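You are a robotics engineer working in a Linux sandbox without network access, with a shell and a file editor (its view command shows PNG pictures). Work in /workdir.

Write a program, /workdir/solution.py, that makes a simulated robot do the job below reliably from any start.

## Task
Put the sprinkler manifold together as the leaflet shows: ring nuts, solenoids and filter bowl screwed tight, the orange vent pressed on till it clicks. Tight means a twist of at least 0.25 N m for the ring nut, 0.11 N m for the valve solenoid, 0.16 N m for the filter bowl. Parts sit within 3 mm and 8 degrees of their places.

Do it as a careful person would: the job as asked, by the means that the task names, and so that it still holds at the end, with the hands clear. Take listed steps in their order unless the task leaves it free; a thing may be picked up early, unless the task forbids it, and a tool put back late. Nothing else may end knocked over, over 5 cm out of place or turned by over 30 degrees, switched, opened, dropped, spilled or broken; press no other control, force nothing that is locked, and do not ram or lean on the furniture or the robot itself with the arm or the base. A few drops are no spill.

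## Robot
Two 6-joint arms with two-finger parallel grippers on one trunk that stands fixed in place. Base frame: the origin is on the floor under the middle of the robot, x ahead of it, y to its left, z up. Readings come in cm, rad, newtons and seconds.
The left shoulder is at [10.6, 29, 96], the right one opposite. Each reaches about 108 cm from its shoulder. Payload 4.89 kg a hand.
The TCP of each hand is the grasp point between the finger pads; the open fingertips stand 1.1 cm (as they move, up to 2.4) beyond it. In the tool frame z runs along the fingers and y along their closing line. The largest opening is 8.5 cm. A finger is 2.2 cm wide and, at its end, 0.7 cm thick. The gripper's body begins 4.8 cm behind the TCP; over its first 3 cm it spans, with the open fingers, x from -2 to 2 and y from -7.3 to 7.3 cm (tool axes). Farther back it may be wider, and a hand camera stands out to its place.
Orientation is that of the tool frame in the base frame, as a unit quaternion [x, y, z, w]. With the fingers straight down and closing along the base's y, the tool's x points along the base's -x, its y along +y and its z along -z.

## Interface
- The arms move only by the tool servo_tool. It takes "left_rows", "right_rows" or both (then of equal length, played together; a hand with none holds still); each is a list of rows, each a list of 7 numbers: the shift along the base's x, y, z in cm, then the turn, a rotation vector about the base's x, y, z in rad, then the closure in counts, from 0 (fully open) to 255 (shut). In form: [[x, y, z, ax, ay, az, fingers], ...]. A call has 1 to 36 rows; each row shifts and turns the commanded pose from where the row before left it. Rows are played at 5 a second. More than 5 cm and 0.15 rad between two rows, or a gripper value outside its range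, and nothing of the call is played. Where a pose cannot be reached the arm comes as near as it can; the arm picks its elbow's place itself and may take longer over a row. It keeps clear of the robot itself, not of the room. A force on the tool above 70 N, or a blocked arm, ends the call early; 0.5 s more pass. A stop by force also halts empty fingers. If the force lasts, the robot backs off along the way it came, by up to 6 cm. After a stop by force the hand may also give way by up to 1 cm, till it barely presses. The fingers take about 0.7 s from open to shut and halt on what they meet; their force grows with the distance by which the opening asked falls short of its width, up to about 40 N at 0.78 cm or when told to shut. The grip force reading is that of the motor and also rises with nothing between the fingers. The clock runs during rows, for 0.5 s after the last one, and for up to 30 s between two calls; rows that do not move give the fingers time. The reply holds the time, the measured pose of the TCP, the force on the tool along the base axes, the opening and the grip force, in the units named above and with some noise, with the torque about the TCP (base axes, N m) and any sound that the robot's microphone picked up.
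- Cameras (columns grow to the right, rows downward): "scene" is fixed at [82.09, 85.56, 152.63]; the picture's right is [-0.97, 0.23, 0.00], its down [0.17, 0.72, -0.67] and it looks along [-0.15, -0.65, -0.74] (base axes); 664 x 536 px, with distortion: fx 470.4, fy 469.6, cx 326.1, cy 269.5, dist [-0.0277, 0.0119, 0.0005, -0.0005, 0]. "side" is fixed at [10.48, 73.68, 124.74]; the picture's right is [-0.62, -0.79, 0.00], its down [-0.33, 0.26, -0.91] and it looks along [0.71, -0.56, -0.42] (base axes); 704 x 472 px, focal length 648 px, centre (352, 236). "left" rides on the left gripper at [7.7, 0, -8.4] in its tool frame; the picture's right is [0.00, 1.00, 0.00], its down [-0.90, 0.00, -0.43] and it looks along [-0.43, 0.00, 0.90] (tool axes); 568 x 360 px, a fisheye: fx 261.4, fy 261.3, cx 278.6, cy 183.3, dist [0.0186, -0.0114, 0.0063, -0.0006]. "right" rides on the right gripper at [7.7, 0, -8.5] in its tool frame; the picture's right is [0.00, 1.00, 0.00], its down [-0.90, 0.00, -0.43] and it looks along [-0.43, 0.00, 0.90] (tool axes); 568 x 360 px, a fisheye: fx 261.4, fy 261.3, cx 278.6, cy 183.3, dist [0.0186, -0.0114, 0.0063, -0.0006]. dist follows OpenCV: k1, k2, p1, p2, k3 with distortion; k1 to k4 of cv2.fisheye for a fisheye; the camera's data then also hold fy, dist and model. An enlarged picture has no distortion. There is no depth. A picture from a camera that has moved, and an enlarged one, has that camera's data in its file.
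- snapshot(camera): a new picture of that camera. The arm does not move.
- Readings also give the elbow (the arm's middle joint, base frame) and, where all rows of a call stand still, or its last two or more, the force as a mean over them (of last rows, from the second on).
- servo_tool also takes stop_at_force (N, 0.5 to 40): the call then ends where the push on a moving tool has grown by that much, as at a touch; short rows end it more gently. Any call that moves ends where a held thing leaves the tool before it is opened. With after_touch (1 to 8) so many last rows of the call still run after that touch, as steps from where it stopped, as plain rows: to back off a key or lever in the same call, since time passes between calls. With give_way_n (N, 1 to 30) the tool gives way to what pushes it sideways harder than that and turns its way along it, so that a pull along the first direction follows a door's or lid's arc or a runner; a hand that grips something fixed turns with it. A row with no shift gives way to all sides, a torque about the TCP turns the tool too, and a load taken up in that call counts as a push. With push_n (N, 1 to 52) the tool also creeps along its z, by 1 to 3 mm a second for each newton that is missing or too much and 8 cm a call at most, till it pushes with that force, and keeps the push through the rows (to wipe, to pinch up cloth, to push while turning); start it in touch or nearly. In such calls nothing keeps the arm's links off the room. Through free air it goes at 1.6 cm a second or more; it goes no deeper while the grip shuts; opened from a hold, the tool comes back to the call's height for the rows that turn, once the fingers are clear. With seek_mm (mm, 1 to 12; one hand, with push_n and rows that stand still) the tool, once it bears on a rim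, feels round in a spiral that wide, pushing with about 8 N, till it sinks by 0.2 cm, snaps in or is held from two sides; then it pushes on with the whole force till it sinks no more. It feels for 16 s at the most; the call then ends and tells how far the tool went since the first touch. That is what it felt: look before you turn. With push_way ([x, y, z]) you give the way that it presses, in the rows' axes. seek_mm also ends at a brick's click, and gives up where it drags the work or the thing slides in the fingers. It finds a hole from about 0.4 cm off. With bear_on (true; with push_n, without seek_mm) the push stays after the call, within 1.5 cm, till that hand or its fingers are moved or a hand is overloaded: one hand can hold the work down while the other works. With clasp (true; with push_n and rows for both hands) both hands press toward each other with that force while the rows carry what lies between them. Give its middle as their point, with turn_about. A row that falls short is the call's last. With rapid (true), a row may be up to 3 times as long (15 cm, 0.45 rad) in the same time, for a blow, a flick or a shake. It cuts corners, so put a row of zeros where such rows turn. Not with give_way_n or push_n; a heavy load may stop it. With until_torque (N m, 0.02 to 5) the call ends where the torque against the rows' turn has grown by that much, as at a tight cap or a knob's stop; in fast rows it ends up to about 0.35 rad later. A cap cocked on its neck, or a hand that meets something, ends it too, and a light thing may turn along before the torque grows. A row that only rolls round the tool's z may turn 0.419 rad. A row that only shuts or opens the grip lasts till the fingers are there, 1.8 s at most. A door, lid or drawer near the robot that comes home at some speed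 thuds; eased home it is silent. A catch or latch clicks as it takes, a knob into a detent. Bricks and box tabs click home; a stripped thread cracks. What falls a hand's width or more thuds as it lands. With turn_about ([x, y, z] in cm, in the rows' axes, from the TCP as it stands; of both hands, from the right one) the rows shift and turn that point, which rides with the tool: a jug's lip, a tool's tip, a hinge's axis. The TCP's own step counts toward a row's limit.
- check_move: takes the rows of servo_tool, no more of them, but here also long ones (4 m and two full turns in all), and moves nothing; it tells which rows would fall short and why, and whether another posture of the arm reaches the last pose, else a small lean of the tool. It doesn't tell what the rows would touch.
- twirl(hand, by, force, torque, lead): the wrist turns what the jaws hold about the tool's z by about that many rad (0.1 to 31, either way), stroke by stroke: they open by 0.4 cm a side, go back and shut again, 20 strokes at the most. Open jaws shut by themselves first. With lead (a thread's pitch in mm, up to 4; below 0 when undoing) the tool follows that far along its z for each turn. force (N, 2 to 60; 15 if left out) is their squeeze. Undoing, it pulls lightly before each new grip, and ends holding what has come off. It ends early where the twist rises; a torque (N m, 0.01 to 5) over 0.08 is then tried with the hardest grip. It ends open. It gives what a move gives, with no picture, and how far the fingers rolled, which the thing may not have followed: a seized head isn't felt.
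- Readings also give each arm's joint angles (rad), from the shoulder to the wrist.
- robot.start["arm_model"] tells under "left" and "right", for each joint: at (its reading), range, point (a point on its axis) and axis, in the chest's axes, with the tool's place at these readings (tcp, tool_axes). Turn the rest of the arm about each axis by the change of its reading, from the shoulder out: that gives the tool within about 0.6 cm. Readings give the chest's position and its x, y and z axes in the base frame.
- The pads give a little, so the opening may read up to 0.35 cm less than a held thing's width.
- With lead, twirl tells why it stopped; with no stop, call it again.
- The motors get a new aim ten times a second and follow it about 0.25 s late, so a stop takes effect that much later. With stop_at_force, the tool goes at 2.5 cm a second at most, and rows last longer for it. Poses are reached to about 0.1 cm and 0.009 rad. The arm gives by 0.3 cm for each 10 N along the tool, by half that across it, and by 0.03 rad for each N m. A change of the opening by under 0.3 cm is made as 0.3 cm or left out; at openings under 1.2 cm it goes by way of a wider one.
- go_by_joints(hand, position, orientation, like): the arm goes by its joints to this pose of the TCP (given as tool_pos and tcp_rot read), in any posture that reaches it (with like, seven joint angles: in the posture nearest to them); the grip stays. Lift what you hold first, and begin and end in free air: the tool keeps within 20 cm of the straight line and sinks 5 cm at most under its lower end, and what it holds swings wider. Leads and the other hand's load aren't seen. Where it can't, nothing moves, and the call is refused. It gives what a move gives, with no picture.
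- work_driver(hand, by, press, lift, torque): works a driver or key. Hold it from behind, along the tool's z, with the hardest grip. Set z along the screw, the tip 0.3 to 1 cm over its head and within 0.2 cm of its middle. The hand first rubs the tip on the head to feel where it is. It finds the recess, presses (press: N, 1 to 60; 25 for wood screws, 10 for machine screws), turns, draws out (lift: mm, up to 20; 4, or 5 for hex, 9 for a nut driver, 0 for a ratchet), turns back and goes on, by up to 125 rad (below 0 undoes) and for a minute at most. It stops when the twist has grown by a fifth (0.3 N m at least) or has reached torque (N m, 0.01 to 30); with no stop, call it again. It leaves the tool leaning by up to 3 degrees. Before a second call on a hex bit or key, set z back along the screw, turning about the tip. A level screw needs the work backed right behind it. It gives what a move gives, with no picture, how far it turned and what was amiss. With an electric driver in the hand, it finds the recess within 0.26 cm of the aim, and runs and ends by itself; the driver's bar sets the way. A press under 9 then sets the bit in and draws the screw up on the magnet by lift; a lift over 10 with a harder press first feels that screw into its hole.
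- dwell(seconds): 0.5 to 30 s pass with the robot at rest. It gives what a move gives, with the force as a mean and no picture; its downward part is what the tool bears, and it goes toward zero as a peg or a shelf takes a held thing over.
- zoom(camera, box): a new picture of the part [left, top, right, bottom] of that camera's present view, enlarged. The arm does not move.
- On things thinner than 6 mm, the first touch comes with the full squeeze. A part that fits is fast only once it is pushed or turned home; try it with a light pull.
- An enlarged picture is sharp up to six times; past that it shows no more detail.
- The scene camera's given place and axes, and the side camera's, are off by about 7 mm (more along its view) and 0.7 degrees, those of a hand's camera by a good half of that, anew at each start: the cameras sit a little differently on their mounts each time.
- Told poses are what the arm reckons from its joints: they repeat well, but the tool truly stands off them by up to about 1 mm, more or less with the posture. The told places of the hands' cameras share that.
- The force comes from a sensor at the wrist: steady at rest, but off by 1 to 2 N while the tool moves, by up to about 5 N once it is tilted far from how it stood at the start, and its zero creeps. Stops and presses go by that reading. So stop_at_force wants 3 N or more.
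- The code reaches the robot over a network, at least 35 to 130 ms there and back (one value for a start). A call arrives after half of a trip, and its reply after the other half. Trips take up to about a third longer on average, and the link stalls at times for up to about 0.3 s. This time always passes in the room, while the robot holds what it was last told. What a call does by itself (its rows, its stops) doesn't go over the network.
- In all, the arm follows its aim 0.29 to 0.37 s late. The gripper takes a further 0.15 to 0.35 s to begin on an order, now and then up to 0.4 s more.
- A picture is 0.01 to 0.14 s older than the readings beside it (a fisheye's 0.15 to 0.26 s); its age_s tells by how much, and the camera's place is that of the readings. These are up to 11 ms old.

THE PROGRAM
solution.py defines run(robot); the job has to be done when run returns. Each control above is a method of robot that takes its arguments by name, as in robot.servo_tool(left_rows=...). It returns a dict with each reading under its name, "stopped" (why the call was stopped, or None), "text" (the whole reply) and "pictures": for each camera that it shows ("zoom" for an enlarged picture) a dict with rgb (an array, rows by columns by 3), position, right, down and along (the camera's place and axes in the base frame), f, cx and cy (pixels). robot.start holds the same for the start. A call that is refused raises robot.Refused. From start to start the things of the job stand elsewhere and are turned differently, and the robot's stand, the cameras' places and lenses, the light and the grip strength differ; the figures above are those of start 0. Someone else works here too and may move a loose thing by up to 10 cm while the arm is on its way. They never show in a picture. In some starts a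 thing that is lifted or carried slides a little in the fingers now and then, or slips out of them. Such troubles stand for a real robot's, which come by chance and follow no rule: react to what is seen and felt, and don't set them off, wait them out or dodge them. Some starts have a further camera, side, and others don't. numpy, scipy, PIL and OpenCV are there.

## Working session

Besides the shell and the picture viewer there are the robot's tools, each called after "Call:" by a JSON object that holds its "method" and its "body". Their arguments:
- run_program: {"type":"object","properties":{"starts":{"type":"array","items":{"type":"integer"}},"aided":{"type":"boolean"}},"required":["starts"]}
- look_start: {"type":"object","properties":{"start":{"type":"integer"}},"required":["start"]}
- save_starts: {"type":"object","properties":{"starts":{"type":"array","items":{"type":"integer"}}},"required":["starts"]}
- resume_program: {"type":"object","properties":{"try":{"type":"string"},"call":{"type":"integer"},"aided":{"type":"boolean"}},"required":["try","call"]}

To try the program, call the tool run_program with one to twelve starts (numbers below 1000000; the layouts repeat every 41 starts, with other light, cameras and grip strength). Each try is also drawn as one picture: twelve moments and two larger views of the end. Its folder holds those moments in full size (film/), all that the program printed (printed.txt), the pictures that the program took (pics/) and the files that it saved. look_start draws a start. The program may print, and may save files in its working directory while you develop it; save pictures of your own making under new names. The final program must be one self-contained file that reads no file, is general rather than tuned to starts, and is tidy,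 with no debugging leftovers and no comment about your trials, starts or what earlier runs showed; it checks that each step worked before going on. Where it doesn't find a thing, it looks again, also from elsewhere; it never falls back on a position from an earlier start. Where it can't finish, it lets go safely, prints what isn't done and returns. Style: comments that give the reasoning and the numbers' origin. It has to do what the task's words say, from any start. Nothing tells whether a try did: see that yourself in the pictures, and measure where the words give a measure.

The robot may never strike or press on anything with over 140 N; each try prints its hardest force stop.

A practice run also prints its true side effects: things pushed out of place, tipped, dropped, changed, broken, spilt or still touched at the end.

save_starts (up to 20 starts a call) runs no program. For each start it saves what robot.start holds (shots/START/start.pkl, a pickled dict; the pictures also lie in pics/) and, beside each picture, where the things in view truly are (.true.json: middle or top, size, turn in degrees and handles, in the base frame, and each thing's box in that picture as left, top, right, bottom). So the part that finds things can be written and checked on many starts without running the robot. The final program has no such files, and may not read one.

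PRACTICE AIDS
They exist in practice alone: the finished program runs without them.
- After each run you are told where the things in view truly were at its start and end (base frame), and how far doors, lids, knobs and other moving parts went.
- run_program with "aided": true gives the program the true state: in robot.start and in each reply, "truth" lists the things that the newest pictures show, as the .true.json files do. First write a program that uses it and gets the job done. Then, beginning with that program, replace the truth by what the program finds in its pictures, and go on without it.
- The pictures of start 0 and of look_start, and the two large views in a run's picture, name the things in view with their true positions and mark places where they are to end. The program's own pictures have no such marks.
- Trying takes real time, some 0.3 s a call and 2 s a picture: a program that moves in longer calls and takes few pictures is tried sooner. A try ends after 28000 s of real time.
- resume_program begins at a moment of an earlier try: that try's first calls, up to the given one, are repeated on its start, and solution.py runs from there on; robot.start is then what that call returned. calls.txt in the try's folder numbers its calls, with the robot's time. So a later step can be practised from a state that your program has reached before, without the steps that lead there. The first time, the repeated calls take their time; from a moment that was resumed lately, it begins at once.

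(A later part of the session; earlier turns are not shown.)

View /workdir/runs/039_start1013/film.png

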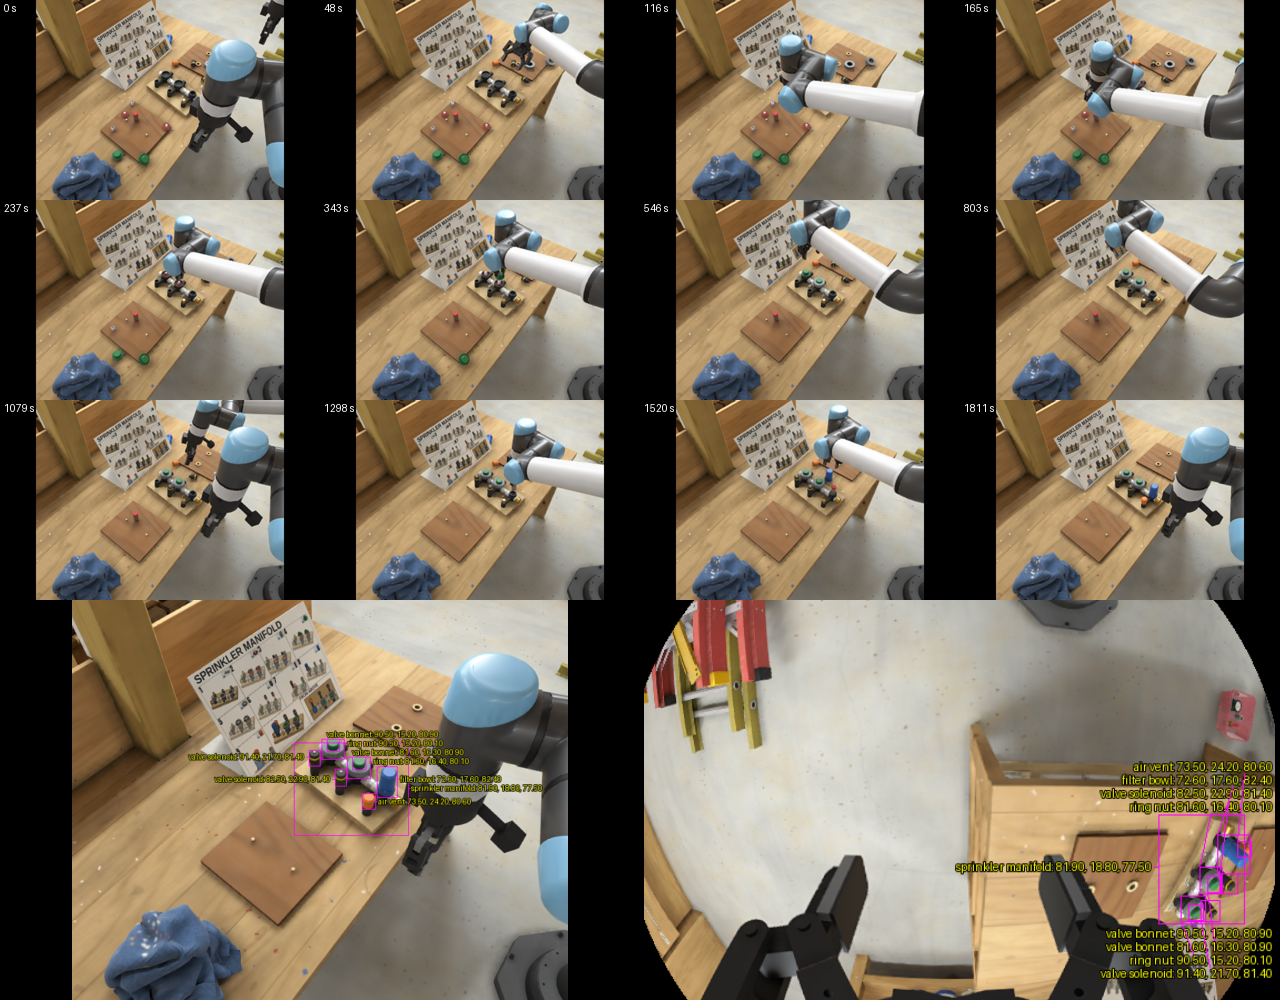

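Call:
{"method": "run_program", "body": {"starts": [41000,123014,205017,410021,615024,820027]}}

```text
start 41000: the program ran to its end; ended at 1902 s after 809 calls; force stops 0; side effects: none; picture: runs/040_start41000/film.png
truly, at the start (base frame, cm): sprinkler manifold middle [76.1, 17.8, 77.5], turned -91.0 degrees; valve diaphragm middle [79.9, 38.9, 76.2], turned 171.0 degrees; bonnet spring middle [78.1, 59.8, 74.8], turned 179.0 degrees; valve bonnet middle [69.9, 53.5, 76.2], turned 17.0 degrees; valve diaphragm middle [94.7, 41.5, 76.2], turned -52.0 degrees; bonnet spring middle [97.0, 46.5, 75.1], turned -147.0 degrees; valve bonnet middle [83.6, 51.7, 76.6], turned 16.0 degrees; filter screen middle [87.4, 57.4, 78.1], turned -55.0 degrees; ring nut middle [76.0, -11.0, 76.1], turned 27.0 degrees; valve solenoid middle [87.2, -11.6, 76.5], turned 1.0 degrees; ring nut middle [76.5, -20.8, 76.1], turned 82.0 degrees; valve solenoid middle [85.2, -0.6, 76.5], turned 85.0 degrees; filter bowl middle [91.0, -16.2, 78.5], turned -89.0 degrees; air vent middle [93.7, -8.4, 76.8], turned 97.0 degrees; parts board middle [82.6, -10.8, 75.0], turned -89.0 degrees; parts board middle [83.0, 46.5, 75.0], turned -90.0 degrees
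truly, at the end (base frame, cm): sprinkler manifold middle [76.0, 17.8, 77.5], turned -91.0 degrees; valve diaphragm middle [73.6, 17.9, 80.1], turned 56.0 degrees; bonnet spring middle [73.4, 8.8, 80.6], turned -31.0 degrees; valve bonnet middle [73.6, 17.9, 80.9], turned -31.0 degrees; valve diaphragm middle [73.3, 8.8, 80.1], turned -80.0 degrees; bonnet spring middle [73.7, 17.9, 80.6], turned -162.0 degrees; valve bonnet middle [73.3, 8.9, 80.9], turned -167.0 degrees; filter screen middle [73.8, 26.9, 81.9], turned -69.0 degrees; ring nut middle [73.6, 17.9, 80.1], turned 34.0 degrees; valve solenoid middle [80.2, 17.7, 81.4], turned 75.0 degrees; ring nut middle [73.3, 8.9, 80.1], turned 104.0 degrees; valve solenoid middle [79.9, 8.7, 81.4], turned -83.0 degrees; filter bowl middle [73.8, 26.9, 82.4], turned -51.0 degrees; air vent middle [80.4, 26.7, 80.6], turned 9.0 degrees
diaphragm: the diaphragm is not where it was
bonnet: the part slipped out of the fingers
The manifold is put together.

start 123014: the program ran to its end; ended at 1745 s after 722 calls; force stops 0; side effects: none; picture: runs/040_start123014/film.png
truly, at the start (base frame, cm): sprinkler manifold middle [81.6, 18.3, 77.5], turned -62.0 degrees; valve diaphragm middle [88.5, 39.4, 76.2], turned -81.0 degrees; bonnet spring middle [72.8, 42.5, 76.3], turned 58.0 degrees; valve bonnet middle [71.7, 50.3, 76.6], turned 21.0 degrees; valve diaphragm middle [99.2, 46.3, 75.0], turned 144.0 degrees; bonnet spring middle [89.2, 46.1, 76.3], turned -90.0 degrees; valve bonnet middle [77.5, 60.6, 75.4], turned -51.0 degrees; filter screen middle [83.6, 60.5, 75.1], turned -175.0 degrees; ring nut middle [76.5, -5.4, 76.1], turned -94.0 degrees; valve solenoid middle [86.6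, -1.7, 76.5], turned -177.0 degrees; ring nut middle [70.4, -20.6, 75.7], turned 13.0 degrees; valve solenoid middle [84.9, -11.9, 76.5], turned 87.0 degrees; filter bowl middle [91.2, -17.8, 78.5], turned -94.0 degrees; air vent middle [92.9, -10.9, 76.8], turned 89.0 degrees; parts board middle [83.5, -11.6, 75.0], turned -94.0 degrees; parts board middle [83.0, 46.5, 75.0], turned -90.0 degrees
truly, at the end (base frame, cm): sprinkler manifold middle [81.3, 18.5, 77.5], turned -64.0 degrees; valve diaphragm middle [83.2, 9.5, 80.1], turned -112.0 degrees; bonnet spring middle [83.2, 9.5, 80.6], turned 27.0 degrees; valve bonnet middle [83.2, 9.4, 80.9], turned -10.0 degrees; valve diaphragm middle [79.2, 17.5, 80.1], turned 112.0 degrees; bonnet spring middle [79.2, 17.6, 80.6], turned -122.0 degrees; valve bonnet middle [79.2, 17.6, 80.9], turned -127.0 degrees; filter screen middle [75.3, 25.6, 81.9], turned -135.0 degrees; ring nut middle [83.1, 9.4, 80.1], turned -92.0 degrees; valve solenoid middle [85.1, 20.4, 81.4], turned -8.0 degrees; ring nut middle [79.2, 17.5, 80.1], turned 4.0 degrees; valve solenoid middle [89.1, 12.3, 81.4], turned -58.0 degrees; filter bowl middle [75.3, 25.6, 82.4], turned -41.0 degrees; air vent middle [81.2, 28.5, 80.6], turned 133.0 degrees
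The manifold is put together.

start 205017: the program ran to its end; ended at 1892 s after 814 calls; force stops 0; side effects: none; picture: runs/040_start205017/film.png
truly, at the start (base frame, cm): sprinkler manifold middle [77.4, 20.6, 77.5], turned 177.0 degrees; valve diaphragm middle [80.8, 43.1, 76.2], turned 170.0 degrees; bonnet spring middle [73.6, 49.7, 76.3], turned 114.0 degrees; valve bonnet middle [91.8, 58.2, 76.6], turned -93.0 degrees; valve diaphragm middle [95.2, 44.1, 76.2], turned -180.0 degrees; bonnet spring middle [93.1, 49.8, 76.3], turned 89.0 degrees; valve bonnet middle [79.4, 65.9, 75.4], turned 173.0 degrees; filter screen middle [84.1, 59.3, 78.1], turned -24.0 degrees; ring nut middle [73.2, -0.7, 76.1], turned 20.0 degrees; valve solenoid middle [82.3, -6.0, 76.5], turned 82.0 degrees; ring nut middle [74.3, -9.3, 76.1], turned 103.0 degrees; valve solenoid middle [72.3, -18.4, 75.3], turned -105.0 degrees; filter bowl middle [91.6, -11.1, 78.5], turned -90.0 degrees; air vent middle [93.5, -5.0, 76.8], turned -56.0 degrees; parts board middle [83.4, -5.6, 75.0], turned -90.0 degrees; parts board middle [84.0, 50.6, 75.0], turned -87.0 degrees
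truly, at the end (base frame, cm): sprinkler manifold middle [76.7, 20.7, 77.5], turned 177.0 degrees; valve diaphragm middle [76.9, 23.1, 80.1], turned 154.0 degrees; bonnet spring middle [67.8, 23.6, 80.6], turned 100.0 degrees; valve bonnet middle [67.9, 23.6, 80.9], turned -108.0 degrees; valve diaphragm middle [67.9, 23.6, 80.1], turned 165.0 degrees; bonnet spring middle [76.9, 23.1, 80.6], turned 74.0 degrees; valve bonnet middle [76.9, 23.1, 80.9], turned -172.0 degrees; filter screen middle [85.8, 22.7, 81.9], turned -42.0 degrees; ring nut middle [76.8, 23.1, 80.1], turned 37.0 degrees; valve solenoid middle [67.5, 17.0, 81.4], turned 90.0 degrees; ring nut middle [67.8, 23.6, 80.1], turned 125.0 degrees; valve solenoid middle [76.5, 16.5, 81.4], turned 20.0 degrees; filter bowl middle [85.8, 22.7, 82.4], turned -81.0 degrees; air vent middle [85.5, 16.1, 80.6], turned 34.0 degrees
solenoid: the part slipped out of the fingers
filter bowl: the filter bowl is not where it was
The manifold is put together.

start 410021: the program ran to its end; ended at 1711 s after 717 calls; force stops 0; side effects: none; picture: runs/040_start410021/film.png
truly, at the start (base frame, cm): sprinkler manifold middle [82.3, 28.0, 77.5], turned 175.0 degrees; valve diaphragm middle [82.2, 45.6, 76.2], turned 124.0 degrees; bonnet spring middle [82.6, 63.3, 75.1], turned -78.0 degrees; valve bonnet middle [71.2, 52.3, 76.6], turned 57.0 degrees; valve diaphragm middle [89.3, 39.8, 75.9], turned -16.0 degrees; bonnet spring middle [97.7, 45.3, 75.1], turned -51.0 degrees; valve bonnet middle [92.3, 60.4, 76.6], turned -95.0 degrees; filter screen middle [83.8, 56.5, 78.1], turned -5.0 degrees; ring nut middle [72.7, 2.3, 76.1], turned 148.0 degrees; valve solenoid middle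 [80.8, 1.7, 76.5], turned -158.0 degrees; ring nut middle [70.8, -12.6, 75.7], turned -104.0 degrees; valve solenoid middle [78.0, -5.7, 76.5], turned 153.0 degrees; filter bowl middle [94.3, -11.7, 77.0], turned 69.0 degrees; air vent middle [89.2, -1.9, 76.8], turned 102.0 degrees; parts board middle [83.5, -4.1, 75.0], turned -94.0 degrees; parts board middle [83.0, 51.5, 75.0], turned -90.0 degrees
truly, at the end (base frame, cm): sprinkler manifold middle [82.1, 28.0, 77.5], turned 175.0 degrees; valve diaphragm middle [82.3, 30.4, 80.1], turned 108.0 degrees; bonnet spring middle [73.3, 31.3, 80.6], turned -168.0 degrees; valve bonnet middle [82.3, 30.4, 80.9], turned 41.0 degrees; valve diaphragm middle [73.4, 31.2, 80.1], turned -97.0 degrees; bonnet spring middle [82.4, 30.4, 80.6], turned -67.0 degrees; valve bonnet middle [73.3, 31.2, 80.9], turned -111.0 degrees; filter screen middle [91.2, 29.5, 81.9], turned -20.0 degrees; ring nut middle [82.3, 30.4, 80.1], turned 156.0 degrees; valve solenoid middle [72.7, 24.7, 81.4], turned 150.0 degrees; ring nut middle [73.3, 31.3, 80.1], turned -140.0 degrees; valve solenoid middle [81.7, 23.8, 81.4], turned 44.0 degrees; filter bowl middle [91.2, 29.5, 82.4], turned -21.0 degrees; air vent middle [90.6, 23.0, 80.6], turned -168.0 degrees
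solenoid: the solenoid is not where it was
The manifold is put together.

start 615024: the program ran to its end; ended at 1710 s after 759 calls; force stops 0; side effects: none; picture: runs/040_start615024/film.png
truly, at the start (base frame, cm): sprinkler manifold middle [83.2, 21.5, 77.5], turned -7.0 degrees; valve diaphragm middle [86.0, 34.8, 75.9], turned 165.0 degrees; bonnet spring middle [72.1, 47.6, 76.3], turned 114.0 degrees; valve bonnet middle [82.7, 59.0, 76.1], turned -62.0 degrees; valve diaphragm middle [99.1, 43.6, 75.0], turned 166.0 degrees; bonnet spring middle [96.9, 34.6, 75.1], turned 153.0 degrees; valve bonnet middle [94.0, 54.3, 76.6], turned 131.0 degrees; filter screen middle [90.1, 60.0, 76.9], turned -92.0 degrees; ring nut middle [72.6, -3.0, 76.1], turned -134.0 degrees; valve solenoid middle [92.5, -23.9, 75.3], turned -59.0 degrees; ring nut middle [72.2, -16.3, 76.1], turned 132.0 degrees; valve solenoid middle [84.0, -19.0, 76.5], turned -47.0 degrees; filter bowl middle [93.0, -13.6, 77.2], turned 133.0 degrees; air vent middle [101.2, -10.7, 75.6], turned -155.0 degrees; parts board middle [83.0, -10.0, 75.0], turned -83.0 degrees; parts board middle [83.0, 46.5, 75.0], turned -90.0 degrees
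truly, at the end (base frame, cm): sprinkler manifold middle [82.9, 21.6, 77.5], turned -8.0 degrees; valve diaphragm middle [82.6, 19.2, 80.1], turned -93.0 degrees; bonnet spring middle [91.5, 18.0, 80.6], turned 98.0 degrees; valve bonnet middle [82.6, 19.2, 80.9], turned -36.0 degrees; valve diaphragm middle [91.5, 18.0, 80.1], turned 151.0 degrees; bonnet spring middle [82.6, 19.2, 80.6], turned 153.0 degrees; valve bonnet middle [91.5, 18.0, 80.9], turned 145.0 degrees; filter screen middle [73.7, 20.5, 81.9], turned -107.0 degrees; ring nut middle [82.6, 19.2, 80.1], turned -113.0 degrees; valve solenoid middle [92.4, 24.5, 81.4], turned -106.0 degrees; ring nut middle [91.5, 18.0, 80.1], turned 155.0 degrees; valve solenoid middle [83.5, 25.7, 81.4], turned -9.0 degrees; filter bowl middle [73.7, 20.4, 82.4], turned -49.0 degrees; air vent middle [74.6, 27.0, 80.6], turned -35.0 degrees
filter bowl: the manifold is not where it was
The manifold is put together.

start 820027: the program ran to its end; ended at 1691 s after 727 calls; force stops 0; side effects: none; picture: runs/040_start820027/film.png
truly, at the start (base frame, cm): sprinkler manifold middle [80.9, 19.2, 77.5], turned 27.0 degrees; valve diaphragm middle [81.2, 41.2, 76.2], turned -166.0 degrees; bonnet spring middle [80.0, 61.5, 75.1], turned -178.0 degrees; valve bonnet middle [75.2, 60.2, 75.4], turned 92.0 degrees; valve diaphragm middle [92.2, 38.5, 76.2], turned 163.0 degrees; bonnet spring middle [97.7, 44.8, 75.1], turned -174.0 degrees; valve bonnet middle [85.9, 59.6, 75.7], turned 17.0 degrees; filter screen middle [81.9, 53.5, 78.1], turned -123.0 degrees; ring nut middle [71.3, -5.6, 76.1], turned 88.0 degrees; valve solenoid middle [87.7, -8.0, 76.5], turned -23.0 degrees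; ring nut middle [73.9, -21.1, 76.1], turned 12.0 degrees; valve solenoid middle [86.9, -18.3, 76.5], turned 50.0 degrees; filter bowl middle [94.4, -14.8, 77.2], turned -97.0 degrees; air vent middle [100.7, -12.4, 75.6], turned 87.0 degrees; parts board middle [82.9, -11.7, 75.0], turned -83.0 degrees; parts board middle [83.0, 46.5, 75.0], turned -90.0 degrees
truly, at the end (base frame, cm): sprinkler manifold middle [80.7, 19.2, 77.5], turned 27.0 degrees; valve diaphragm middle [81.8, 17.0, 80.1], turned -171.0 degrees; bonnet spring middle [89.9, 21.0, 80.6], turned 121.0 degrees; valve bonnet middle [81.8, 17.0, 80.9], turned -13.0 degrees; valve diaphragm middle [89.9, 21.0, 80.1], turned 162.0 degrees; bonnet spring middle [81.9, 17.0, 80.6], turned 155.0 degrees; valve bonnet middle [89.8, 21.1, 80.9], turned -13.0 degrees; filter screen middle [73.8, 12.9, 81.9], turned -152.0 degrees; ring nut middle [81.8, 17.0, 80.1], turned 96.0 degrees; valve solenoid middle [78.8, 22.9, 81.4], turned -128.0 degrees; ring nut middle [89.8, 21.1, 80.1], turned 35.0 degrees; valve solenoid middle [86.9, 27.0, 81.4], turned -4.0 degrees; filter bowl middle [73.8, 13.0, 82.4], turned -58.0 degrees; air vent middle [70.8, 18.9, 80.6], turned 55.0 degrees
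diaphragm: the diaphragm is not where it was
The manifold is put together.
```

```bash
cd /workdir; md5sum solution.py runs/040_start820027/solution.py runs/039_start35/solution.py; grep -cE "harness|truth|pickle|[^_.a-z]open\(" solution.py; cat runs/039_*/printed.txt runs/040_*/printed.txt | sed 's/^[a-z ]*: //' | sort | uniq -c; grep -l slipped runs/039_*/printed.txt runs/040_*/printed.txt | wc -l
```

```text
67df9e5ac5e638a2e440a6f844422d2a  solution.py
67df9e5ac5e638a2e440a6f844422d2a  runs/040_start820027/solution.py
67df9e5ac5e638a2e440a6f844422d2a  runs/039_start35/solution.py
0
     13 The manifold is put together.
      3 the diaphragm is not where it was
      1 the filter bowl is not where it was
      1 the manifold is not where it was
      6 the part slipped out of the fingers
      1 the solenoid is not where it was
      1 the spring is not where it was
5
```

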